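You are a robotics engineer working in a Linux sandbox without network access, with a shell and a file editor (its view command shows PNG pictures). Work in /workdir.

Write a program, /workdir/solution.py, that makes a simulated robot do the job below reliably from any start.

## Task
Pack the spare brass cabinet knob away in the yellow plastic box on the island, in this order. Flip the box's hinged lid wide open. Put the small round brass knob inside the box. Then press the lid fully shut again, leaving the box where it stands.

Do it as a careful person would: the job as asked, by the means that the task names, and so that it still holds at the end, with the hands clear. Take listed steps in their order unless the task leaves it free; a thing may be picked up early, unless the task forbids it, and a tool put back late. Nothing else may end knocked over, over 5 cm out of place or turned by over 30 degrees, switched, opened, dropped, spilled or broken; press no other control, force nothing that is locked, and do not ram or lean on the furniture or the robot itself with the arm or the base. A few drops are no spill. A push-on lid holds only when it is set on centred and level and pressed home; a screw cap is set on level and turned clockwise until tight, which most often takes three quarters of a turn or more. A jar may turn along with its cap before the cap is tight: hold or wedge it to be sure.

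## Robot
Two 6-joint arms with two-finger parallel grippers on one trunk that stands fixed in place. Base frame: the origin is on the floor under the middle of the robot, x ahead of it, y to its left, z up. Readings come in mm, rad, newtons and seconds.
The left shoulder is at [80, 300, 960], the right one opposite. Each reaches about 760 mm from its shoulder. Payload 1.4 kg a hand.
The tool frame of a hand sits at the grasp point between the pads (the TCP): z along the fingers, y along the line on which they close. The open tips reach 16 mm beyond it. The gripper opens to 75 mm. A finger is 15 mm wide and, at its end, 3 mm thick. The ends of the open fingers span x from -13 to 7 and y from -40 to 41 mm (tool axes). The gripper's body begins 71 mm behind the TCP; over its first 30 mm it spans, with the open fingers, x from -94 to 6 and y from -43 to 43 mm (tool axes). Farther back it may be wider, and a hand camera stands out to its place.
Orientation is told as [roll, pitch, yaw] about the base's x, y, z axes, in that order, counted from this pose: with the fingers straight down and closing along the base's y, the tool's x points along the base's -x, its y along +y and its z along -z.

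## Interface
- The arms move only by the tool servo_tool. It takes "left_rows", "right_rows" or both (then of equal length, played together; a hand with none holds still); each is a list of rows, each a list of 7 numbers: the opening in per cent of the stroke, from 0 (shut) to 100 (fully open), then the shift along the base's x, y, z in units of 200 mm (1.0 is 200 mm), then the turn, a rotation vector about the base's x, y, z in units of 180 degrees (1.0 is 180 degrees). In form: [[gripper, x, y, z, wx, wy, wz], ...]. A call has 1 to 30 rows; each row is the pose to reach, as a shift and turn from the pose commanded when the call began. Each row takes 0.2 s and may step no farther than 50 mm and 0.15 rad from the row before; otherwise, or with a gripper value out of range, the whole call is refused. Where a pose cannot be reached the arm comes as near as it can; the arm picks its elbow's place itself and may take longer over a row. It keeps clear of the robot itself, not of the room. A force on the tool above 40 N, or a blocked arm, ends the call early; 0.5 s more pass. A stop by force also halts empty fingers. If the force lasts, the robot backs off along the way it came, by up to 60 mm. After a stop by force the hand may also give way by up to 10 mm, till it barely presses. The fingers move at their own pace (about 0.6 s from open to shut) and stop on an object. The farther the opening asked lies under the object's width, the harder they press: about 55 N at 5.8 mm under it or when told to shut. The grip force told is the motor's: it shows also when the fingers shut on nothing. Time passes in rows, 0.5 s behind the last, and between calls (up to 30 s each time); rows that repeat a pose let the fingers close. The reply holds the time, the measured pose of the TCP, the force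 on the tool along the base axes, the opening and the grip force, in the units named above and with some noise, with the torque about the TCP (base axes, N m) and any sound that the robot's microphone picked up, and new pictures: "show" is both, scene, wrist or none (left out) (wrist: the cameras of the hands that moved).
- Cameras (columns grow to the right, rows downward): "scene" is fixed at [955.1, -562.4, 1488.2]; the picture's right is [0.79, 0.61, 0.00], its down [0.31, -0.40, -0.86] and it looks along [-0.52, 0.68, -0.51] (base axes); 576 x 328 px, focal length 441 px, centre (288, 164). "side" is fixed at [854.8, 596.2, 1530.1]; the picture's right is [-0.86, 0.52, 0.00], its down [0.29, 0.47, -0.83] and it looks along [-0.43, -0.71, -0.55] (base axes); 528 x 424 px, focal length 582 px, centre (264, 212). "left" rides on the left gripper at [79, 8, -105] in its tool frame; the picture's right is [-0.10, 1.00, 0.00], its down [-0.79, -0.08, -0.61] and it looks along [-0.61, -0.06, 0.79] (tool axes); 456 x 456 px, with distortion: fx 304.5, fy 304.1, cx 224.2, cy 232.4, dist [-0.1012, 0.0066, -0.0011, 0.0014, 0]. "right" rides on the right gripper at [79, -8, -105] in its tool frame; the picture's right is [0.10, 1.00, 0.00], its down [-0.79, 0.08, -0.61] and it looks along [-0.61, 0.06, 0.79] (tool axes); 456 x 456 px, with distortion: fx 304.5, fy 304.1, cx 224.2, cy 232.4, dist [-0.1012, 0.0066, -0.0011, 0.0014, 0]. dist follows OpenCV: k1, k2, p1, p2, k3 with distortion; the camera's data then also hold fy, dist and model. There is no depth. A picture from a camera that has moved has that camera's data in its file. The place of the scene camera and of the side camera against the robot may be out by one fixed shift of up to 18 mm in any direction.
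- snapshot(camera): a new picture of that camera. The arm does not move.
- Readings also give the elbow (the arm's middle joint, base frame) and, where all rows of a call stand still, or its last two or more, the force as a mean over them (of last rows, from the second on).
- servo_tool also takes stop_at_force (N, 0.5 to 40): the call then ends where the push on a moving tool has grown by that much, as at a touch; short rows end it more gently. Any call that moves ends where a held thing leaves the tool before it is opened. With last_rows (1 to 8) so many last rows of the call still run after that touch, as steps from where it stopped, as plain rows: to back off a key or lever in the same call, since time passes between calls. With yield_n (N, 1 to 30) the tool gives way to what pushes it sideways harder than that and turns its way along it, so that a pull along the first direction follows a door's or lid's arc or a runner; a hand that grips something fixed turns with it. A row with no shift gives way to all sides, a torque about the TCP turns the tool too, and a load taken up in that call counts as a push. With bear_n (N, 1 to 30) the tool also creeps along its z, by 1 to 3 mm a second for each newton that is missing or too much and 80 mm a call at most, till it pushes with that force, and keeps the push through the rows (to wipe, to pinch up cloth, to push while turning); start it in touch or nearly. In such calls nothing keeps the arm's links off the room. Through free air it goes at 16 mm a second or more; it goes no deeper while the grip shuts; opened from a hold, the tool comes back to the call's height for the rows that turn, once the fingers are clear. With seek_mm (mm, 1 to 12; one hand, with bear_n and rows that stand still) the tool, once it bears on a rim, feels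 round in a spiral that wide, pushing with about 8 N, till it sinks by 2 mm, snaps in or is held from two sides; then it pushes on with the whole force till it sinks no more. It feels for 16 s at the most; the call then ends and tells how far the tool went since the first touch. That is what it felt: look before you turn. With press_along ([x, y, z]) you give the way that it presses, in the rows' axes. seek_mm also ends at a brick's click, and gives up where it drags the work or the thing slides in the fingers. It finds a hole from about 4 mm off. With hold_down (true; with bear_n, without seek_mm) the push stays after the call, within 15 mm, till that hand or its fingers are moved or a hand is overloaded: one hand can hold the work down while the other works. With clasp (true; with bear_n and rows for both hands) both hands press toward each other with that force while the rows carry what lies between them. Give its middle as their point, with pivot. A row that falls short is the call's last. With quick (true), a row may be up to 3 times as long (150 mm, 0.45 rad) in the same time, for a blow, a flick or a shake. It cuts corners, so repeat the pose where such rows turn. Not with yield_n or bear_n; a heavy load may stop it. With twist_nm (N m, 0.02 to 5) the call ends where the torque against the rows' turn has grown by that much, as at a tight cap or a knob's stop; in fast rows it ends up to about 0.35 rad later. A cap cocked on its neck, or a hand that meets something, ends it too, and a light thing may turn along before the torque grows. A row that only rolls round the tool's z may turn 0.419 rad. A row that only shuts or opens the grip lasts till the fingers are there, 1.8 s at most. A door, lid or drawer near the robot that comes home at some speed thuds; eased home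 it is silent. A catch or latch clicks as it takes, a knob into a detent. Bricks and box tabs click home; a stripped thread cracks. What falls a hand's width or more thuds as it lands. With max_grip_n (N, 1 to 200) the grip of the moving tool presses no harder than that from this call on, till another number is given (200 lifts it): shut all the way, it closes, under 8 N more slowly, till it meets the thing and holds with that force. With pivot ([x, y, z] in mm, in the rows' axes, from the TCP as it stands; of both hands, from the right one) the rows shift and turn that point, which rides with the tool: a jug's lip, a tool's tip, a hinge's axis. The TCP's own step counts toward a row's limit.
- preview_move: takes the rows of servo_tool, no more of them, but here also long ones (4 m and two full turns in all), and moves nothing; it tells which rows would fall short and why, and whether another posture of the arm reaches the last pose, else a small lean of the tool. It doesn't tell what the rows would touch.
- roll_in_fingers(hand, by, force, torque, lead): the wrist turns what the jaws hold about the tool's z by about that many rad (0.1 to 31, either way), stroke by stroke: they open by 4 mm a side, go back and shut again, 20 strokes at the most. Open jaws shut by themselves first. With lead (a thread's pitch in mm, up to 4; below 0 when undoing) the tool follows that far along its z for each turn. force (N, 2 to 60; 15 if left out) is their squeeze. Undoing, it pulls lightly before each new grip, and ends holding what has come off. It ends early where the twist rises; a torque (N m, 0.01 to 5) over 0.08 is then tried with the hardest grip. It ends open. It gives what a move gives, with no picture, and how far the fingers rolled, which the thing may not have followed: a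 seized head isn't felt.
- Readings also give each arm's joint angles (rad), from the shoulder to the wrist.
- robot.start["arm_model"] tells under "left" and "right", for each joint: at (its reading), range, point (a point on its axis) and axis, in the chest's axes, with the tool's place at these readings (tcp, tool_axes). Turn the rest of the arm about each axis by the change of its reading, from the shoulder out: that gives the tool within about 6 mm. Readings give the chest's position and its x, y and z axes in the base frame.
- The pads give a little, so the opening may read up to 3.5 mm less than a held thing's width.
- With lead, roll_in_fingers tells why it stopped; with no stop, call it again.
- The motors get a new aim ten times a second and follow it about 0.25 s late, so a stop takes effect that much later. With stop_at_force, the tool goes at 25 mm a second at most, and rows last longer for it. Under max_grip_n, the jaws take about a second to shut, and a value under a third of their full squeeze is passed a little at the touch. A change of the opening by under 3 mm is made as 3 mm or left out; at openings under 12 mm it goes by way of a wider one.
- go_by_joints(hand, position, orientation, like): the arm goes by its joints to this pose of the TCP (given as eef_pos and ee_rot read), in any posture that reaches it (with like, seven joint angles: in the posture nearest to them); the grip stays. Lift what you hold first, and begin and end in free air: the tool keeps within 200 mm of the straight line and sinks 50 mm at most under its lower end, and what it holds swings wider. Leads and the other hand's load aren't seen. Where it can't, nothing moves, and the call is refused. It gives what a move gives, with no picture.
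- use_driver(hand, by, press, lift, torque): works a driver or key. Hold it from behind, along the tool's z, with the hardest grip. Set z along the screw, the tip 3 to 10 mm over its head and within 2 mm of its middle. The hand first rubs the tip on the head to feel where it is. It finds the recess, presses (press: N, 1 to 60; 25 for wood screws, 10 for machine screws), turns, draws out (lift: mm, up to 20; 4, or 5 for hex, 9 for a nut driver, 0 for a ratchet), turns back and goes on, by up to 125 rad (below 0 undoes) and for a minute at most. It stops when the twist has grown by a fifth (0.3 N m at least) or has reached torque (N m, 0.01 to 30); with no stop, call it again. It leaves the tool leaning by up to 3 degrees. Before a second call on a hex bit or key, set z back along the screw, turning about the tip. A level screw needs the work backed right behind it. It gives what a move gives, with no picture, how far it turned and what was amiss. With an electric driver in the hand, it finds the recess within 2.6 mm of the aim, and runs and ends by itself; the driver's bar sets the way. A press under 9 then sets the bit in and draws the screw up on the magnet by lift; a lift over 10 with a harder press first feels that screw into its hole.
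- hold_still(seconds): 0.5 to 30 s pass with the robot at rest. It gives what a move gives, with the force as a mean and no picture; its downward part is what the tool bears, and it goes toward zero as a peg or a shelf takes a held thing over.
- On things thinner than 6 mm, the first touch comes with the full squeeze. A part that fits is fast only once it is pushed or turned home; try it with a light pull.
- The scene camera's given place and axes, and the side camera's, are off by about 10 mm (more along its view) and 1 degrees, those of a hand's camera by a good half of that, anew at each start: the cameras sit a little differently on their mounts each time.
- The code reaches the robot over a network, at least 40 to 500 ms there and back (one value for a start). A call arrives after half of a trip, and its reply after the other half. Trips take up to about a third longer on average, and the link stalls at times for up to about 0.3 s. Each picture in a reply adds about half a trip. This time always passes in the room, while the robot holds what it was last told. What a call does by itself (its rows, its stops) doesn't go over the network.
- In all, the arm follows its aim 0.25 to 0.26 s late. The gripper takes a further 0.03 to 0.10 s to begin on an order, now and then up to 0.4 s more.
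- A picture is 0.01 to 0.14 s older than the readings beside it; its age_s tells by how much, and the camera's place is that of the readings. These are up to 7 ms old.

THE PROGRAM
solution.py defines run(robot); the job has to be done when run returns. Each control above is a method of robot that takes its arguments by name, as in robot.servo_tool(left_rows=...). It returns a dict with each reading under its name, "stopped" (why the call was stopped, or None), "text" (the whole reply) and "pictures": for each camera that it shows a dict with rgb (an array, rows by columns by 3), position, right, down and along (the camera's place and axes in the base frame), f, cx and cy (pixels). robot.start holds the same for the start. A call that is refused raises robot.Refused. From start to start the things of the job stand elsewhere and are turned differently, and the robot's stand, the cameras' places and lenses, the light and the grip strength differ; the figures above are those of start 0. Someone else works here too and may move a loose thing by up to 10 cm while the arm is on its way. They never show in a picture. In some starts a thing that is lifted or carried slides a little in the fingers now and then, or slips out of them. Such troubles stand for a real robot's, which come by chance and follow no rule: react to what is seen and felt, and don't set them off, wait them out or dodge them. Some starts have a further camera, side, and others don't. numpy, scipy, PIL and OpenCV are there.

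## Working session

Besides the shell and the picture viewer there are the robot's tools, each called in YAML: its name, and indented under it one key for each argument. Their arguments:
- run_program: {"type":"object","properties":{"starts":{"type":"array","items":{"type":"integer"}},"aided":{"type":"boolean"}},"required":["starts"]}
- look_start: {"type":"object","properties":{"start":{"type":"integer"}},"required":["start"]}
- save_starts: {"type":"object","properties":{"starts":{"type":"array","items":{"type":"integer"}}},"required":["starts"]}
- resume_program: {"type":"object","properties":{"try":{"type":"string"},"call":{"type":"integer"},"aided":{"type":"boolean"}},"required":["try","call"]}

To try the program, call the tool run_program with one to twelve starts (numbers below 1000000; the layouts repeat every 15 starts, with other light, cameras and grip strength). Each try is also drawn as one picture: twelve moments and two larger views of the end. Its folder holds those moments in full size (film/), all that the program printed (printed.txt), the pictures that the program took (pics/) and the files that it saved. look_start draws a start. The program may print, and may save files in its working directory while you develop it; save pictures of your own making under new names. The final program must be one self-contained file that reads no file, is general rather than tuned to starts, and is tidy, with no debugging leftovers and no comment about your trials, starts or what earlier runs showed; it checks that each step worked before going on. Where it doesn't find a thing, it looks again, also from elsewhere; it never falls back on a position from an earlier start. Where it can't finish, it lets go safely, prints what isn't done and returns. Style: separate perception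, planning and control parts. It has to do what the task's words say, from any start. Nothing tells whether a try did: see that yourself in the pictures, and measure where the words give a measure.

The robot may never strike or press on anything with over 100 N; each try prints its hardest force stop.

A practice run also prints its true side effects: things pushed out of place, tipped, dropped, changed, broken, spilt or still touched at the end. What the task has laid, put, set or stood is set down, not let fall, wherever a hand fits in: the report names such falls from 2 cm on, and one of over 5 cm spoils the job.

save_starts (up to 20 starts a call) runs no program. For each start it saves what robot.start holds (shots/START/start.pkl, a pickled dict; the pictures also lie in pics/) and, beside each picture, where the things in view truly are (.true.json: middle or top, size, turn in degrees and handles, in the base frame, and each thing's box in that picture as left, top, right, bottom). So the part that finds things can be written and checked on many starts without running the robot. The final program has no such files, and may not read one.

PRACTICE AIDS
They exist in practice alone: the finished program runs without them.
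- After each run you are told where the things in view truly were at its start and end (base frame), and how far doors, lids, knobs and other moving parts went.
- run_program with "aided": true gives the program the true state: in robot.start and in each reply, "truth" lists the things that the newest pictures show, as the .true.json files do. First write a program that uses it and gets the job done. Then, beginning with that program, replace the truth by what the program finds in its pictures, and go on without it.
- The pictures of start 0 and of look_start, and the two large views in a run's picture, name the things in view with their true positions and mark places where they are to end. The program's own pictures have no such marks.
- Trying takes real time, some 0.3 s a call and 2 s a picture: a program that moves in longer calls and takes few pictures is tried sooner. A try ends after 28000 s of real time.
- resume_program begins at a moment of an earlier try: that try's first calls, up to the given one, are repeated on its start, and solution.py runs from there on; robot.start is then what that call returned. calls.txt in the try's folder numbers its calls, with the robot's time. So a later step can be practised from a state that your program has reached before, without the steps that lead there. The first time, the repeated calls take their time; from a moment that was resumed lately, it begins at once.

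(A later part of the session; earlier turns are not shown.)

```bash
cd /workdir && cat src/d_plan.py
```

```text
FINGER = np.array([(16, -6.5, 3), (0, -22, 6), (-14, -36, 9), (-35, -60, 17), (-52, -94, 25)])  # z, back edge, thickness
LIP_END, LIP_OUT, LIP_UNDER = 35.0, 74.3, 46.5
OPEN, TOP = 75.0, 75.0
BOARDS = 22.0  # flat things lying about are no higher than this


def finger_points(width, depths):
    """Points on the edges of both fingers at these distances from their tips, in the tool frame."""
    z = 16.0 - np.asarray(depths)
    back, thick = (np.interp(-z, -FINGER[:, 0], FINGER[:, k]) for k in (1, 2))
    return np.array([(x, s * (width / 2 + y), z[k]) for k in range(len(z))
                     for x in (6.5, back[k]) for y in (0, thick[k]) for s in (1, -1)])


def palm_balls(side):
    """The hand behind its fingers, as balls in the tool frame: centres and radii."""
    balls = [(x, y, z, 12) for x in np.linspace(-82, -6, 4) for y in (-31, 0, 31) for z in (-74,)]
    balls += [(x, y, -62, 0) for x in (-94, -44, 6) for y in (-43, 43)]
    balls += [(-44, 0, z, 32) for z in (-105, -135, -165)]
    balls += [(77, 8 * side, -115, 19)] + [(x, 8 * side, -120, 7) for x in (10, 30, 50)]
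    balls = np.array(balls, float)
    return balls[:, :3], balls[:, 3]


def arm_balls(arm, q, width):
    """Forearm, hand and fingers as balls in the base frame."""
    pose, joints, _ = arm.chain(q)
    palm, radii = palm_balls(arm.side)
    fingers = finger_points(width, [0, 25, 50, 68])
    share = np.linspace(0, 1, 7)[:, None]
    fore = joints[..., 2:3, :] * (1 - share) + joints[..., 3:4, :] * share
    centres = np.concatenate([pose @ np.vstack([fingers, palm]), fore, joints[..., 4:5, :]], -2)
    return centres, np.r_[np.zeros(len(fingers)), radii, np.full(8, 40.0)]


def arm_cover(arm, q, width):
    """Balls that together cover the hand and the forearm."""
    P, r = arm_balls(arm, q, width)
    fingers = finger_points(width, np.arange(0, 69, 8)).reshape(-1, 2, 4, 3)
    blades = np.linspace(fingers[:, 0], fingers[:, 1], 6).reshape(-1, 3)
    return np.vstack([P, arm.forward(q) @ blades]), np.r_[r, np.zeros(len(blades))] + 9


def gap_between(a, b):
    """Least distance between two sets of balls; the first may be a stack."""
    (P, r), (Q, s) = a, b
    squares = (P * P).sum(-1)[..., None] + (Q * Q).sum(-1) - 2 * P @ Q.T
    return (np.sqrt(np.maximum(squares, 0)) - r[:, None] - s).min((-1, -2))


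def outside_wall(P):
    """Level distance of points (box frame) from the box's outline at the seam."""
    d = np.abs(P[..., :2]) - [HALF_DEPTH - CORNER, HALF_LENGTH - CORNER]
    return norm(np.maximum(d, 0)) + np.minimum(d.max(-1), 0) - CORNER


def box_distance(P, angle=0.0):
    """Distance of points (box frame) from the box with its lid at an angle; a wide open box is hollow."""
    distances = []
    for Q, low, high in ((P, 0, SEAM_Z), (lid_pose(angle).inv() @ P, SEAM_Z, TOP)):
        out = outside_wall(Q) + 0.115 * np.abs(np.clip(Q[..., 2], low, high) - SEAM_Z)
        if angle > 1 and low == 0:
            out = np.abs(out + 1.5) - 1.5
        up = np.maximum(low - Q[..., 2], Q[..., 2] - high)
        distances.append(np.hypot(np.maximum(out, 0), np.maximum(up, 0)) + np.minimum(np.maximum(out, up), 0))
    return np.minimum(*distances)


def grid(*axes):
    return [a.ravel() for a in np.meshgrid(*axes)]


def about(axis, degrees):
    return turn(np.radians(degrees)[..., None] * np.asarray(axis, float))


def least_room(arm, box, *poses):
    return np.min([arm.room(arm.solve(box @ pose)) for pose in poses], 0)


class Pry:
    """A corner of the lower fingertip stands on the base's rim beside the lip; a twist raises its face under the lip."""
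    LEVER, TILT, YAW = 9.5, 49.0, 9.0
    DIPS = np.array([-32.0, -24, -12, 0, 7, 14, 20])

    def __init__(self, side):
        self.side, self.tilts, self.yaws = side, self.TILT + 0 * self.DIPS, self.YAW + 0 * self.DIPS
        self.corner = np.array([6.5, side * OPEN / 2, 16])
        self.seat = np.array([HALF_DEPTH - 1, side * (LIP_END + self.LEVER), SEAM_Z + 0.4])

    def axes(self, dip, tilt, yaw):
        return about([self.side, 0, 0], dip) @ aim(180 + self.side * yaw, tilt, -90 * self.side)

    def pose(self, dip=DIPS[-1], offset=(0, 0, 0)):
        """The tool in the box frame, its fingertip sloping down toward the lip by dip degrees."""
        R = self.axes(dip, np.interp(dip, self.DIPS, self.tilts), np.interp(dip, self.DIPS, self.yaws))
        return holding(R, self.corner, self.seat + offset)


class Backstop:
    """The jaws straddle the box's back edge: one fingertip stands behind the wall, the other presses on the top."""
    AWAY = np.array([-12.0, 0, 16])

    def __init__(self, pose, opening, wall, top, skew, note=""):
        self.pose, self.opening, self.wall, self.top, self.skew, self.note = pose, opening, wall, top, skew, note

    def load(self, push, press):
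        """Force and torque about the lower fingertip, in the box frame."""
        down = np.array([0, 0, -press])
        return down + [push, push * self.skew, 0], np.cross(apply(self.pose.R, self.top - self.wall), down)


def plan_pry(arm, box, side):
    """The pry of an arm at one end of the lip, and its rating. At each dip the fingers lie as well as they can reach."""
    pry = Pry(side)
    tilts, yaws = grid(np.arange(40.0, 69, 1.5), np.arange(4.5, 35, 1.5))
    poses = holding(pry.axes(pry.DIPS[:, None], tilts, yaws), pry.corner, pry.seat)
    room = least_room(arm, box, poses, poses.shifted([12, 0, 4]))
    cost = np.where(room > 0.03, (tilts - pry.TILT) ** 2 + (yaws - pry.YAW) ** 2 * np.where(yaws < pry.YAW, 8, 1), np.inf)
    pry.tilts, pry.yaws = tilts[cost.argmin(1)], yaws[cost.argmin(1)]
    return 0.7 - np.sqrt(cost.min(1)) @ [0.01, 0.03, 0.08, 0.05, 0.02, 0.01, 0.005], pry


def straddles(R, opening):
    """Lays jaws with these axes on the box's back edge. Gives the poses of those that fit, and both touching points."""
    each, fingers = np.arange(len(R)), finger_points(opening, np.arange(0, 49, 4)).reshape(-1, 2, 3)
    upper, lower = (np.moveaxis(fingers[:, (sign * R[:, 2, 1] < 0).astype(int)], 0, 1) for sign in (1, -1))
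    U, L = (F @ np.swapaxes(R, 1, 2) for F in (upper, lower))
    on_top = U[..., 2].argmin(1)
    rise = TOP - U[each, on_top, 2]
    z = L[..., 2] + rise[:, None]
    heights, insets = np.array(BASE_PROFILE + LID_PROFILE).T
    depth = np.where(z < TOP, L[..., 0] + HALF_DEPTH - np.interp(z, heights, insets), -999)
    on_wall = depth.argmax(1)
    poses = Pose(R, np.c_[-depth[each, on_wall], -L[each, on_wall, 1], rise])
    wall, top = lower[each, on_wall], upper[each, on_top]
    x, height = (apply(R, top) + poses.p)[:, 0], z[each, on_wall]
    fit = (x > -52) & (x < -36) & (height < 58) & (z.min(1) > BOARDS + 10)
    return poses[fit], wall[fit], top[fit]


def plan_backstop(arm, box, pry, prying_arm):
    """The best way for an arm to hold the box from behind against the pry: a rating and the backstop."""
    q = prying_arm.solve(box @ pry.pose(-5))
    other = [arm_balls(prying_arm, a, OPEN) for a in (q, q + prying_arm.give(q, box.R @ [-18, 0, -4], pry.corner))]
    toward = np.degrees(np.arctan2(*(box.p - arm.points[0])[1::-1]))
    R = box.R.T @ aim(*grid(toward + np.arange(-90, 91, 6), np.arange(35, 81, 5), np.arange(-180, 180, 10)))
    R = R[(np.abs(R[:, 2, 1]) > 0.3) & (R[:, 2, 1] * R[:, 0, 1] > 0) & (R[:, 0, 2] > -0.2)]
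    palm, radii = palm_balls(arm.side)
    best = -np.inf, None
    for opening in (28.0, 36.0, 44.0, 54.0):
        laid = straddles(R, opening)
        for skew in (0, -0.08, 0.08, -0.16, 0.16):
            poses, wall, top = laid
            poses = poses.shifted([0, pry.seat[1] - 3 * pry.side - 2 * HALF_DEPTH * skew, 0])
            body, q = poses @ palm, arm.solve(box @ poses)
            room = np.minimum(arm.room(q), arm.room(arm.solve(box @ poses.shifted(Backstop.AWAY))))
            W, T = (apply(poses.R, point) + poses.p for point in (wall, top))
            keep = ((room > 0.05) & (np.abs(T[:, 1]) < 75) & ((body[..., 2] - radii).min(1) > BOARDS + 15)
                    & ((box_distance(body) - radii).min(1) > 7))
            if not keep.any():
                continue
            poses, wall, top, q, room, W, T = (a[keep] for a in (poses, wall, top, q, room, W, T))
            force, torque = Backstop(poses, opening, wall, top, skew).load(15, 10)
            sent = q + arm.give(q, box.R @ force, wall, torque @ box.R.T)
            lead, room = norm(arm.forward(sent).p - (box @ poses).p), np.minimum(room, arm.room(sent) + 0.03)
            closing = (10 * (T[:, 0] - HINGE[0]) + 15 * np.maximum(W[:, 2] - HINGE[2], 0)) / (LIP_OUT - HINGE[0])
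            gap = np.minimum(*(gap_between(arm_balls(arm, mine, opening), theirs) for mine, theirs in zip((q, sent), other)))
            rating = (5 * np.minimum(room, 0.15) + 10 * np.minimum(room - 0.04, 0) - 0.004 * lead - 0.15 * closing - 4 * abs(skew)
                      - 0.015 * np.maximum(40 - gap, 0) - 0.02 * np.maximum(35 - arm.spare(q), 0))
            k = rating.argmax()
            note = f'room {room[k]:.2f} spare {arm.spare(q[k]):.0f} lead {lead[k]:.0f} gap {gap[k]:.0f} w {opening} skew {skew} cl {closing[k]:.1f} W {W[k]} T {T[k]} z {poses.R[k][:, 2]}'
            best = max(best, (rating[k], Backstop(poses[k], opening, wall[k], top[k], skew, note)), key=lambda pair: pair[0])
            if rating[k] > 0.1:
                break
    return best


def plan_unlatching(arms, box):
    """Ways to unlatch the lid, best first: the name of the prying arm, its pry and the other arm's backstop."""
    ways = []
    for name, other in (("left", "right"), ("right", "left")):
        for side in (1, -1):
            arm = arms[name]
            rating, pry = plan_pry(arm, box, side)
            if rating > -np.inf:
                more, backstop = plan_backstop(arms[other], box, pry, arm)
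                if backstop:
                    ways.append((rating + more, name, pry, backstop))
    return sorted(ways, key=lambda way: -way[0])


class Way:
    """Places (box frame) that a point of the tool passes while the tool keeps its axes."""

    def __init__(self, R, point, places, rating, note=""):
        self.poses, self.point, self.places, self.rating = [holding(R, point, place) for place in places], point, places, rating
        self.note = note


def all_axes(arm, box, place, headings, tilts, rolls):
    """Tool axes in the box frame, with headings counted from the arm's own direction to a place."""
    toward = np.degrees(np.arctan2(*(box @ np.asarray(place, float) - arm.points[0])[1::-1]))
    return box.R.T @ aim(*grid(toward + np.asarray(headings), tilts, rolls))


def plan_way(arm, box, R, points, places, opening, angles, liking=0.0, fingers=3.0, ground=BOARDS, load=None):
    """Picks from a stack of tool axes those with which the arm passes all places best.

    The lid stands at one of angles at each place. The fingers behind their tips keep the distance fingers from the box,
    and the hand keeps above the height ground. load is a force that the arm has to give at the last place.
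    """
    points, places = np.broadcast_to(points, (len(R), 3)), np.broadcast_to(places, (len(R),) + np.shape(places)[-2:])
    q = arm.solve(box @ holding(R[:, None], points[:, None], places))
    room = arm.room(q).min(1)
    rating = liking + 5 * np.minimum(room, 0.2) - 0.02 * np.maximum(35 - arm.spare(q).min(1), 0)
    if load is not None:
        sent = q[:, -1] + arm.give(q[:, -1], box.R @ load, points)
        rating += 10 * np.minimum(arm.room(sent), 0) - 0.005 * norm(arm.forward(sent).p - arm.forward(q[:, -1]).p)
    best = np.argsort(-np.where(room > 0.03, rating, -np.inf))[:min((room > 0.03).sum(), 1500)]
    if not len(best):
        return None
    blades, clear, low = finger_points(opening, np.arange(12, 69, 7)), np.inf, np.inf
    for k, angle in enumerate(angles):
        P, r = arm_balls(arm, q[best, k], opening)
        P, r, F = box.inv() @ P[:, 32:], r[32:], box.inv() @ arm.forward(q[best, k]) @ blades
        clear = np.minimum(clear, np.minimum((box_distance(P, angle) - r).min(1), box_distance(F, angle).min(1) + 8 - fingers))
        low = np.minimum(low, (P[..., 2] - r).min(1) - ground)
    rating = rating[best] + 0.04 * np.minimum(clear, 20) + 0.02 * np.minimum(low, 20) - 99 * ((clear < 8) | (low < 0))
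    k, i = rating.argmax(), best[rating.argmax()]
    note = f'r {rating[k]:.2f} room {room[i]:.2f} spare {arm.spare(q[i]).min():.0f} clear {clear[k]:.0f} low {low[k]:.0f} tilt {np.degrees(np.arccos(-R[i][2, 2])):.0f} z {R[i][:, 2]} y {R[i][:, 1]} at {places[i][-1]}'
    return Way(R[i], points[i], places[i], rating[k], note) if rating[k] > -50 else None


def around_hinge(degrees, radius):
    return HINGE + radius * np.array([np.cos(np.radians(degrees)), 0, np.sin(np.radians(degrees))])


def best_of(ways):
    return max(filter(None, ways), key=lambda way: way.rating, default=None)


def plan_opening(arm, box):
    """The lower fingertip comes up under the lip, slips under the rim and pushes the lid over its dead point."""
    yaw, tilt, side = grid(np.arange(-40, 41, 5), np.arange(56, 77, 2), [1, -1])
    points = np.c_[-6.5 * side * np.clip(-yaw / 10, -1, 1), side * OPEN / 2, np.full(len(yaw), 16)]
    arc = [(12, 125), (20, 123), (30, 122), (45, 119), (60, 116), (78, 114), (95, 113), (113, 113)]
    places = [(92, 0, 43), (72, 0, 42), (67, 0, 46), (60, 0, 50), (55, 0, 56)] + [around_hinge(*a) for a in arc]
    liking = -0.015 * np.abs(yaw) - 0.01 * (tilt - 66) ** 2
    return plan_way(arm, box, aim(180 + yaw, tilt, -90 * side), points, places, OPEN, [AJAR], liking)


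def plan_closing(arm, box):
    """The shut fingers reach behind the open lid and draw it forward until it tips."""
    R = all_axes(arm, box, [-120, 0, 0], np.arange(-90, 91, 12), np.arange(20, 101, 10), np.arange(-180, 180, 30))
    angles, ways = np.radians([105, 105, 105, 92, 78, 64, 52]), []
    for gap in (8, 18, 30):
        for x, y in ((25, 0), (15, -60), (15, 60), (35, -72), (35, 72)):
            places = np.array([lid_pose(a) @ np.array([x, y, TOP + gap]) for a in angles])
            places[:2] += 10 * lid_pose(WIDE).R[:, 2]
            places = places - R[:, None, :, 2] * np.r_[45, np.zeros(6)][:, None]
            ways.append(plan_way(arm, box, R, [0, 0, 16], places, 0, angles, -0.02 * gap - 0.002 * abs(y), fingers=0))
        if best_of(ways) and best_of(ways).rating > 1:
            break
    return best_of(ways)


def plan_pressing(arm, box):
    """The shut fingers press on the lid's top, near its front."""
    R = all_axes(arm, box, [40, 0, 0], np.arange(-40, 41, 10), np.arange(0, 61, 5), np.arange(-90, 91, 30))
    corners = finger_points(0, [0])
    points = corners[(R[:, 2] @ corners.T).argmin(1)] * [1, 0, 1]
    return plan_way(arm, box, R, points, [(40, 0, TOP + 30), (40, 0, TOP)], 0, [AJAR, 0], load=[0, 0, -28])


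KNOB_HOLD, KNOB_GAP = 12.0, 48.0  # the fingertips' height on the knob, and their opening around it
CARRY = 60.0  # the height of the knob's underside on its way
FLOOR_SPOTS = np.array(grid([-25, 0, 25], [-56, -28, 0, 28, 56], [FLOOR])).T


def knob_points(R):
    """Where the middle of the knob's underside lies in the tool frame when fingers with these axes hold its foot."""
    lowest = np.where(R[:, 2, :1] > 0, [-6.5, 0, 16], [6.5, 0, 16])
    along = R[:, 2] * [1, 0, 1]
    middle = unit(np.array([-0.38, 0, -0.92]))
    foot = np.array([0, 0, 16]) + middle * ((24.5 - KNOB_HOLD + ((lowest - [0, 0, 16]) * along).sum(1)) / (along @ middle))[:, None]
    return foot - 24.5 * R[:, 2]


def level_axes(arm, box, place):
    """Tool axes whose jaws close about level."""
    R = all_axes(arm, box, place, np.arange(-80, 81, 8), np.arange(2, 61, 3), np.arange(-90, 91, 8) + 2)
    return R[(np.abs(R[:, 2, 1]) < 0.17) & (R[:, 2, 0] < 0.2)]


def plan_picking(arm, box, knob, angle):
    """The fingers come down on either side of the knob, which stands at this place of the box frame."""
    R = level_axes(arm, box, knob)
    places = knob + [0, 0, 1] * np.array([[CARRY], [30], [0]])
    liking = 1.0 * -R[:, 2, 2] - 4 * np.abs(R[:, 2, 1])
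    return plan_way(arm, box, R, knob_points(R), places, KNOB_GAP, [angle] * 3, liking, fingers=5, ground=4)


def plan_placing(arm, box, picking, spots=FLOOR_SPOTS, angle=WIDE):
    """The knob, held as it was picked, goes down onto the best of these spots of the box frame."""
    R, ways = level_axes(arm, box, spots.mean(0)), []
    lean = np.arccos(np.clip(R[:, 2] @ picking.poses[0].R[2], -1, 1))
    R, lean = R[lean < 0.8], lean[lean < 0.8]
    for spot in spots:
        places = np.array([[*spot[:2], z] for z in (CARRY, 30, spot[2])]) + np.maximum(16 * np.sin(lean) - 4, 0)[:, None, None] * [0, 0, 1]
        liking = -1.2 * lean - 4 * np.abs(R[:, 2, 1]) - 0.004 * norm((spot - spots.mean(0)) * [2, 1, 0])
        ways.append(plan_way(arm, box, R, picking.point, places, 35, [angle] * 3, liking, fingers=6, ground=7))
    return best_of(ways)


def plan_packing(arms, box, knob):
    """Which arm best takes the knob from a place into the open box: a rating, its name, and its two ways."""
    plans = [(-np.inf, None, None, None)]
    for name, arm in arms.items():
        picking = plan_picking(arm, box, knob, WIDE)
        placing = picking and plan_placing(arm, box, picking)
        if placing:
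            plans.append((min(picking.rating - 1, placing.rating), name, picking, placing))
    return max(plans, key=lambda plan: plan[0])


def plan_relay(arms, box, knob, angle, edge):
    """Like plan_packing, but the ways lead to a spot on the island from where the knob is easier to pack."""
    xs = min(edge + 70, box.p[0]) + np.array([0, 45, 90])
    spots = box.inv() @ np.array(grid(xs, box.p[1] + np.array([-260, -200, -150, 150, 200]), [box.p[2]])).T
    spots = spots[box_distance(spots[:, None] + [0, 0, 1] * np.array([[20], [110], [170]]), WIDE).min(1) > 55]
    plans = [(-np.inf, None, None, None)]
    for name, arm in arms.items():
        picking = plan_picking(arm, box, knob, angle)
        for spot in spots if picking else []:
            placing = plan_placing(arm, box, picking, spot[None], angle)
            if placing and placing.rating > plans[-1][0]:
                rating = min(placing.rating, plan_packing(arms, box, spot)[0]) - 0.001 * norm(spot - knob)
                plans = sorted(plans + [(rating, name, picking, placing)], key=lambda plan: plan[0])
    return plans[-1]


def clearance(arm, q, width, box, angle, other):
    """How far an arm keeps from the table with what lies on it, the box and the other arm."""
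    P, r = arm_balls(arm, q, width)
    table = (P[..., 2] - r).min(-1) - box.p[2] - BOARDS
    return np.minimum(np.minimum(table, (box_distance(box.inv() @ P, angle) - r).min(-1)), gap_between((P, r), other) - 20)


def plan_route(arm, first, last, width, box, angle, other, edge=-np.inf):
    """Joint angles to pass on the way between two postures, so that the arm keeps clear and the fingers beyond x = edge."""
    def raised(q, by):
        pose = arm.forward(q)
        return arm.within(arm.solve(pose.shifted(by[1] * unit((arm.points[0] - pose.p) * [1, 1, 0]) + [0, 0, by[0]])))

    def rate(route):
        path = np.vstack([np.linspace(a, b, 12) for a, b in zip(route, route[1:])])
        clear, places = clearance(arm, path, width, box, angle, other), arm.forward(path) @ np.array([0, 0, 16.0])
        travel = np.r_[0, np.cumsum(norm(np.diff(places, axis=0)))]
        wanted = np.minimum(np.minimum(clear[0] + 0.2 * travel, clear[-1] + 0.2 * (travel[-1] - travel)), 40)
        outside = max(min(edge, places[0, 0], places[-1, 0]) - places[:, 0].min(), 0)
        return min((clear - wanted).min() + 3, 0) - 0.004 * travel[-1] - 0.3 * len(route) - 0.3 * outside

    lifts = [(50, 0), (10, 80), (100, 0), (100, 80), (170, 0), (170, 70), (170, 160)]
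    starts, ends = ([[]] + [[raised(q, by)] for by in lifts] for q in (first, last))
    return max(([first] + a + b + [last] for a in starts for b in ends), key=rate)[1:]


def plan_view(arm, work, width, box, angle, other, target, steep=0.45):
    """A posture from which the hand's camera sees a point of the box frame, as like a working pose as can be."""
    q = arm.solve(work)
    change = np.stack(np.meshgrid([0], [0], [0], [0, 0.3, 0.6, 0.9], [-0.4, 0, 0.4], [-0.8, -0.4, 0, 0.4, 0.8]), -1).reshape(-1, 6)
    spots = np.stack(np.meshgrid([-0.3, 0, 0.3], [-0.45, -0.3, -0.15], [1]), -1).reshape(-1, 3)
    spots = np.vstack([unit(spots) * d for d in (210, 250, 300)])
    R = np.repeat(arm.forward(q + change).R, len(spots), 0)
    poses = holding(R, np.tile(mount(arm.side) @ spots, (len(change), 1)), box @ target)
    views = arm.solve(poses)
    keep = arm.room(views) > 0.05
    views, poses = views[keep], poses[keep]
    if not len(views):
        return None
    eye = unit(poses @ mount(arm.side).p - box @ target)
    rating = (0.1 * np.minimum(clearance(arm, views, width, box, angle, other), 35) - norm(views - q)
              - 3 * np.maximum(steep - eye[:, 2], 0) - 3 * np.maximum(eye[:, 2] - steep - 0.4, 0))
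    return views[rating.argmax()]


def plan_lookout(arm, heading):
    """A high posture from which a hand's camera overlooks the island in this direction (degrees)."""
    return arm.solve(Pose(aim(heading, 24), arm.points[0] * [1, 1, 0] + about([0, 0, 1], np.array(heading)) @ [250, 0, 1100]))
```

```bash
cd /workdir && ls runs | tail -8; echo; cat runs/054_start27/log.txt | cut -c1-220 | head -70; echo ------; cat runs/054_start26/log.txt | cut -c1-220
```

```text
052_start25
053_start20
054_start20
054_start24
054_start26
054_start27
054_start28
054_start29

edges [np.float64(334.0), np.float64(354.0)]
== get_ready 2.1
box [-28.  -17.9] 179.79 0.95 81 0.02 0.0
box [12.7 10.9] 178.13 0.93 119 0.0 0.0
== find_box 7.8
  peaks [(0.45, array([ 430., -336.,  890.])), (0.24, array([668., 558., 890.]))]
  closer [ 430. -336.  890.] [ 465.3 -321.6  912.4]
== ready_knob 14.1
unlatch left 1 49.0 9.0 room 0.42 spare 78 lead 57 gap 34 w 44.0 skew 0 
open_lid: the catch is on the box's other side
  failed  |box 0,0,0 0d knob 451,-317,903 t0 lid -0.0
box [-28.2 -17.6] -0.16 0.98 83 0.0 0.0
plan_opening right r 1.96 room 0.31 spare 34 clear 39 low 48 tilt 66 z [-
lid 0.0 0.6  |box 0,0,0 0d lid -0.0
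unlatch right -1 49.0 9.0 room 0.67 spare 120 lead 41 gap 39 w 36.0 skew 0
pinned [ 1.2  0.2 -4.6]  |box 0,-1,1 0d lid -0.0
  miss [ 2.7 -6.5  3.2]  |box 1,-1,1 0d lid -0.0
  miss [-0.1  2.1 -8.9]  |box 1,-1,1 0d lid -0.0
  miss [ 0.6  0.5 -4.5]  |box 2,0,1 2d lid -0.0
  miss [2.8 0.2 8.8]  |box 4,1,1 3d lid 0.0
  miss [3.3 1.9 7.2]  |box 3,1,1 3d lid -0.0
  miss [ 0.2 -0.1 -4.4]  |box 3,1,1 3d lid -0.0
  miss [-0.5  0.7 -4.2]  |box 4,1,1 3d lid -0.0
  miss [-0.2 -0.9 -4. ]  |box 4,1,1 4d lid -0.0
REALIGN right False [ 36.7  -2.1 -13.2]
pried 17 0.6  |box 4,2,1 5d lid -0.0
REALIGN right False [47.7 -4.3 33.2]
open_lid: stopped in row 3 (right hand): the force on the tool passed its limit at 40 N (the readings are from after the stop); the commanded pose is now the measured one
  failed  |box 6,5,1 8d lid -0.0
REALIGN left False [15.9 -8.1 59.5]
REALIGN right True [-4.6 -2.6 11. ]
box [-27.9 -17.4] -0.29 1.0 87 -0.04 0.0
box [35.5 17.7] -1.88 0.77 100 0.0 0.0
open_lid: no arm reaches the lid
  failed  |box -7,-3,1 27d lid -0.0
box [-28.  -17.2] -0.36 1.0 87 0.02 0.0
box [35.3 16. ] -2.23 0.78 98 0.0 0.0
open_lid: no arm reaches the lid
  failed  |box -7,-3,1 27d lid -0.0
box [-28.  -17.4] -0.23 0.99 86 -0.01 0.0
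box [35.4 14.9] -2.72 0.75 97 0.0 0.0
open_lid: no arm reaches the lid
  failed  |box -7,-3,1 27d lid -0.0
box [-28.  -17.3] -0.35 0.99 86 -0.01 0.0
box [35.3 17.2] -2.06 0.76 98 0.0 0.0
open_lid: no arm reaches the lid
  failed  |box -7,-3,1 27d lid -0.0
box [-28.  -17.3] -0.37 0.99 86 0.03 0.0
box [35.7 17. ] -2.04 0.76 98 0.0 0.0
open_lid: no arm reaches the lid
  failed  |box -7,-3,1 27d lid -0.0
box [-28.1 -17.3] -0.21 1.0 87 -0.03 0.0
box [35.9 17.9] -1.84 0.77 99 0.0 0.0
open_lid: no arm reaches the lid
  failed  |box -7,-3,1 27d lid -0.0
Not done: opening the lid, putting the knob in, shutting the lid
------
edges [np.float64(336.0), np.float64(338.0)]
== get_ready 2.4
box [-6.9  9.6] 0.46 1.0 62 -0.11 0.0
box [ 5.9 -5.1] -1.01 0.93 100 0.34 0.0
== find_box 9.6
  peaks [(0.36, array([ 550., -252.,  890.])), (0.09, array([ 636., -154.,  890.]))]
  closer [ 550. -252.  890.] [ 575.5 -288.8  890.5]
== ready_knob 17.4
unlatch left 1 52.0 15.0 room 0.78 spare 153 lead 44 gap 39 w 54.0 skew 0
pinned [ 1.1  1.1 -4.6]  |box 0,0,0 0d knob 567,-279,903 t0 lid -0.0
  miss [ 0.3  0.7 -4.5]  |box 1,0,0 0d lid -0.0
  miss [-0.4  1.7  3.7]  |box 1,0,0 0d lid -0.0
  miss [0.2 0.6 1.2]  |box 1,0,0 0d lid -0.0
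pried 17 4.73  |box 0,-1,0 0d lid 2.4
plan_opening left r 1.63 room 0.50 spare 36 clear 37 low 45 tilt 68 z [-
lid 0.0 4.14  |box 1,0,0 0d lid 2.6
  lifted  |box -1,-8,0 0d lid 9.2
  swung  |box -1,-8,0 0d lid 105.0
lid 107.02 None  |box -1,-8,0 0d lid 105.0
== open_lid 129.9
  closer [ 575.5 -288.8  890.5] [ 574.4 -289.9  891.7]
pack right r 3.01 room 0.49 spare 35 clear 18 low 69 tilt 29 z [ 0.
  at knob 15.92 [ -7.  -11.9  20.9]  |box -1,-8,0 0d lid 105.0
pack_knob: the knob has moved
  failed  |box -1,-8,0 0d lid 105.0
box [-7.3 10. ] 0.03 0.88 68 0.11 1.83
box [ 7.7 -6. ] -1.94 0.94 103 0.34 1.83
  closer [ 570.6 -269.5  883.3] [ 580.6 -291.   887.6]
pack right r 2.87 room 0.49 spare 35 clear 20 low 27 tilt 47 z [ 0.
  at knob 7.52 [-5.9 -5.  20.4]  |box -1,-8,0 0d lid 105.0
  at knob 2.0 [-0.9  0.4 -3.3]  |box -1,-8,0 0d lid 105.0
  grip 27.3  |box -1,-8,0 0d knob 566,-278,903 t2 lid 105.0
place r 1.97 room 0.80 spare 69 clear 21 low 23 tilt 49 z [ 0.
pack_knob: stopped in row 15 (right hand): the held thing left the tool; the commanded pose is now the measured one
  failed  |box -1,-11,0 2d knob 210,-123,731 t137 lid 105.0 heard: thud
REALIGN right True [-0.9  0.7  0.1]
box [-6.6  9.7] -0.85 0.92 72 0.12 1.83
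box [ 6.7 -5.5] -2.21 0.82 116 0.32 1.83
  peaks [(0.13, array([ 632., -194.,  890.]))]
  peaks [(0.13, array([ 734., -368.,  890.])), (0.07, array([ 330., -518.,  890.]))]
  inside 0.11 [ -69.2 -146.1    0.5] None
  inside 0.12 [ -89.5 -159.4   -2.2] None
  peaks [(0.12, array([ 330., -500.,  890.])), (0.1, array([ 696., -560.,  890.]))]
  peaks [(0.11, array([ 330., -274.,  890.])), (0.09, array([ 794., -288.,  890.]))]
  peaks [(0.11, array([ 330., -176.,  890.])), (0.08, array([356., 332., 890.]))]
  peaks [(0.09, array([330., 160., 890.])), (0.06, array([354., 520., 890.]))]
  peaks [(0.09, array([ 330., -212.,  890.])), (0.08, array([330., 286., 890.]))]
  peaks [(0.09, array([ 330., -332.,  890.])), (0.08, array([330., 194., 890.]))]
pack_knob: the knob is not to be seen
  failed  |box -1,-11,0 2d lid 105.0
box [-6.2  9.3] -0.61 0.9 70 0.12 1.83
box [ 6.3 -6.1] -2.38 0.93 101 0.33 1.83
  peaks [(0.1, array([ 636., -198.,  890.]))]
  peaks [(0.12, array([ 732., -368.,  890.])), (0.07, array([ 330., -516.,  890.]))]
  inside 0.11 [ -57.8 -141.    -1.4] None
  inside 0.12 [ -90.4 -156.    -2.3] None
  peaks [(0.14, array([ 330., -522.,  890.])), (0.1, array([680.,  94., 890.]))]
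  peaks [(0.11, array([ 798., -288.,  890.])), (0.11, array([ 330., -276.,  890.]))]
  peaks [(0.11, array([ 330., -172.,  890.])), (0.08, array([356., 326., 890.]))]
  peaks [(0.09, array([330., 164., 890.])), (0.06, array([346., 544., 890.]))]
  peaks [(0.1, array([ 330., -198.,  890.])), (0.08, array([330., 282., 890.]))]
  peaks [(0.09, array([ 330., -312.,  890.])), (0.08, array([330., 164., 890.]))]
pack_knob: the knob is not to be seen
  failed  |box -1,-11,0 2d lid 105.0
box [-6.9  9.8] -0.77 0.92 72 0.12 1.83
box [ 6.8 -7.7] -2.57 0.94 103 0.33 1.83
  peaks [(0.13, array([ 636., -194.,  890.]))]
  peaks [(0.12, array([ 732., -368.,  890.])), (0.07, array([ 330., -306.,  890.]))]
  fit r 0.60 87 [11.7  9.5  2.6] [-1.3 -0.2  0.7] 105.0
  inside 0.1 [65.  93.5  4.9] None
  inside 0.15 [-87.3 -11.4   3.9] None
  peaks [(0.13, array([ 330., -522.,  890.])), (0.12, array([ 690., -560.,  890.]))]
  peaks [(0.11, array([ 330., -276.,  890.])), (0.07, array([344., 114., 890.]))]
  peaks [(0.11, array([ 330., -184.,  890.])), (0.08, array([356., 328., 890.]))]
  peaks [(0.09, array([330., 162., 890.])), (0.06, array([346., 544., 890.]))]
  peaks [(0.09, array([ 330., -196.,  890.])), (0.08, array([330., 290., 890.]))]
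  peaks [(0.09, array([ 330., -310.,  890.])), (0.09, array([330., 192., 890.]))]
pack_knob: the knob is not to be seen
  failed  |box -1,-11,0 2d lid 105.0
box [-6.2  9.2] -0.83 0.95 73 0.12 1.83
box [ 6.3 -6. ] -2.36 0.94 104 0.32 1.83
  peaks [(0.13, array([ 636., -194.,  890.]))]
  peaks [(0.1, array([ 736., -368.,  890.])), (0.1, array([ 740., -268.,  890.]))]
  inside 0.11 [ -57.6 -141.3   -1.3] None
  inside 0.12 [ -88.9 -157.1   -0.3] None
  peaks [(0.13, array([ 330., -496.,  890.])), (0.1, array([680.,  96., 890.]))]
  peaks [(0.11, array([ 798., -288.,  890.])), (0.1, array([ 330., -272.,  890.]))]
  peaks [(0.11, array([ 330., -182.,  890.])), (0.08, array([358., 334., 890.]))]
  peaks [(0.1, array([330., 162., 890.])), (0.06, array([354., 526., 890.]))]
  peaks [(0.09, array([ 330., -214.,  890.])), (0.08, array([330., 286., 890.]))]
  peaks [(0.09, array([330., 188., 890.])), (0.07, array([ 330., -312.,  890.]))]
pack_knob: the knob is not to be seen
  failed  |box -1,-11,0 2d lid 105.0
box [-6.6  9.7] -0.67 0.91 71 0.12 1.83
box [ 6.2 -6.3] -2.29 0.92 104 0.32 1.83
  peaks [(0.12, array([ 630., -196.,  890.]))]
  peaks [(0.12, array([ 732., -368.,  890.])), (0.07, array([ 330., -516.,  890.]))]
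  inside 0.12 [ -57.4 -141.2   -1.8] None
  inside 0.12 [ -88.5 -154.6    0.4] None
  peaks [(0.12, array([ 330., -524.,  890.])), (0.1, array([ 692., -560.,  890.]))]
  peaks [(0.11, array([ 798., -286.,  890.])), (0.1, array([ 330., -274.,  890.]))]
  peaks [(0.11, array([ 330., -182.,  890.])), (0.08, array([356., 326., 890.]))]
  peaks [(0.1, array([330., 162., 890.])), (0.08, array([354., 528., 890.]))]
  peaks [(0.08, array([330., 288., 890.])), (0.08, array([ 330., -204.,  890.]))]
  peaks [(0.09, array([ 330., -308.,  890.])), (0.09, array([330., 192., 890.]))]
pack_knob: the knob is not to be seen
  failed  |box -1,-11,0 2d lid 105.0
box [-6.2  9.3] -0.62 0.91 70 0.12 1.83
box [ 6.7 -5.2] -2.37 0.92 103 0.33 1.83
  peaks [(0.12, array([ 634., -190.,  890.]))]
  peaks [(0.1, array([ 738., -368.,  890.])), (0.08, array([ 330., -304.,  890.]))]
  inside 0.11 [ -57.4 -141.6   -1.3] None
  inside 0.12 [ -88.5 -157.5   -1.1] None
  peaks [(0.13, array([ 330., -526.,  890.])), (0.1, array([ 692., -560.,  890.]))]
  peaks [(0.11, array([ 330., -276.,  890.])), (0.1, array([ 796., -286.,  890.]))]
  peaks [(0.11, array([ 330., -184.,  890.])), (0.08, array([354., 320., 890.]))]
  peaks [(0.1, array([330., 162., 890.])), (0.06, array([776., 154., 890.]))]
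  peaks [(0.1, array([ 330., -216.,  890.])), (0.09, array([330., 288., 890.]))]
  peaks [(0.09, array([330., 194., 890.])), (0.08, array([ 330., -318.,  890.]))]
pack_knob: the knob is not to be seen
  failed  |box -1,-11,0 2d lid 105.0
Not done: putting the knob in, shutting the lid
```

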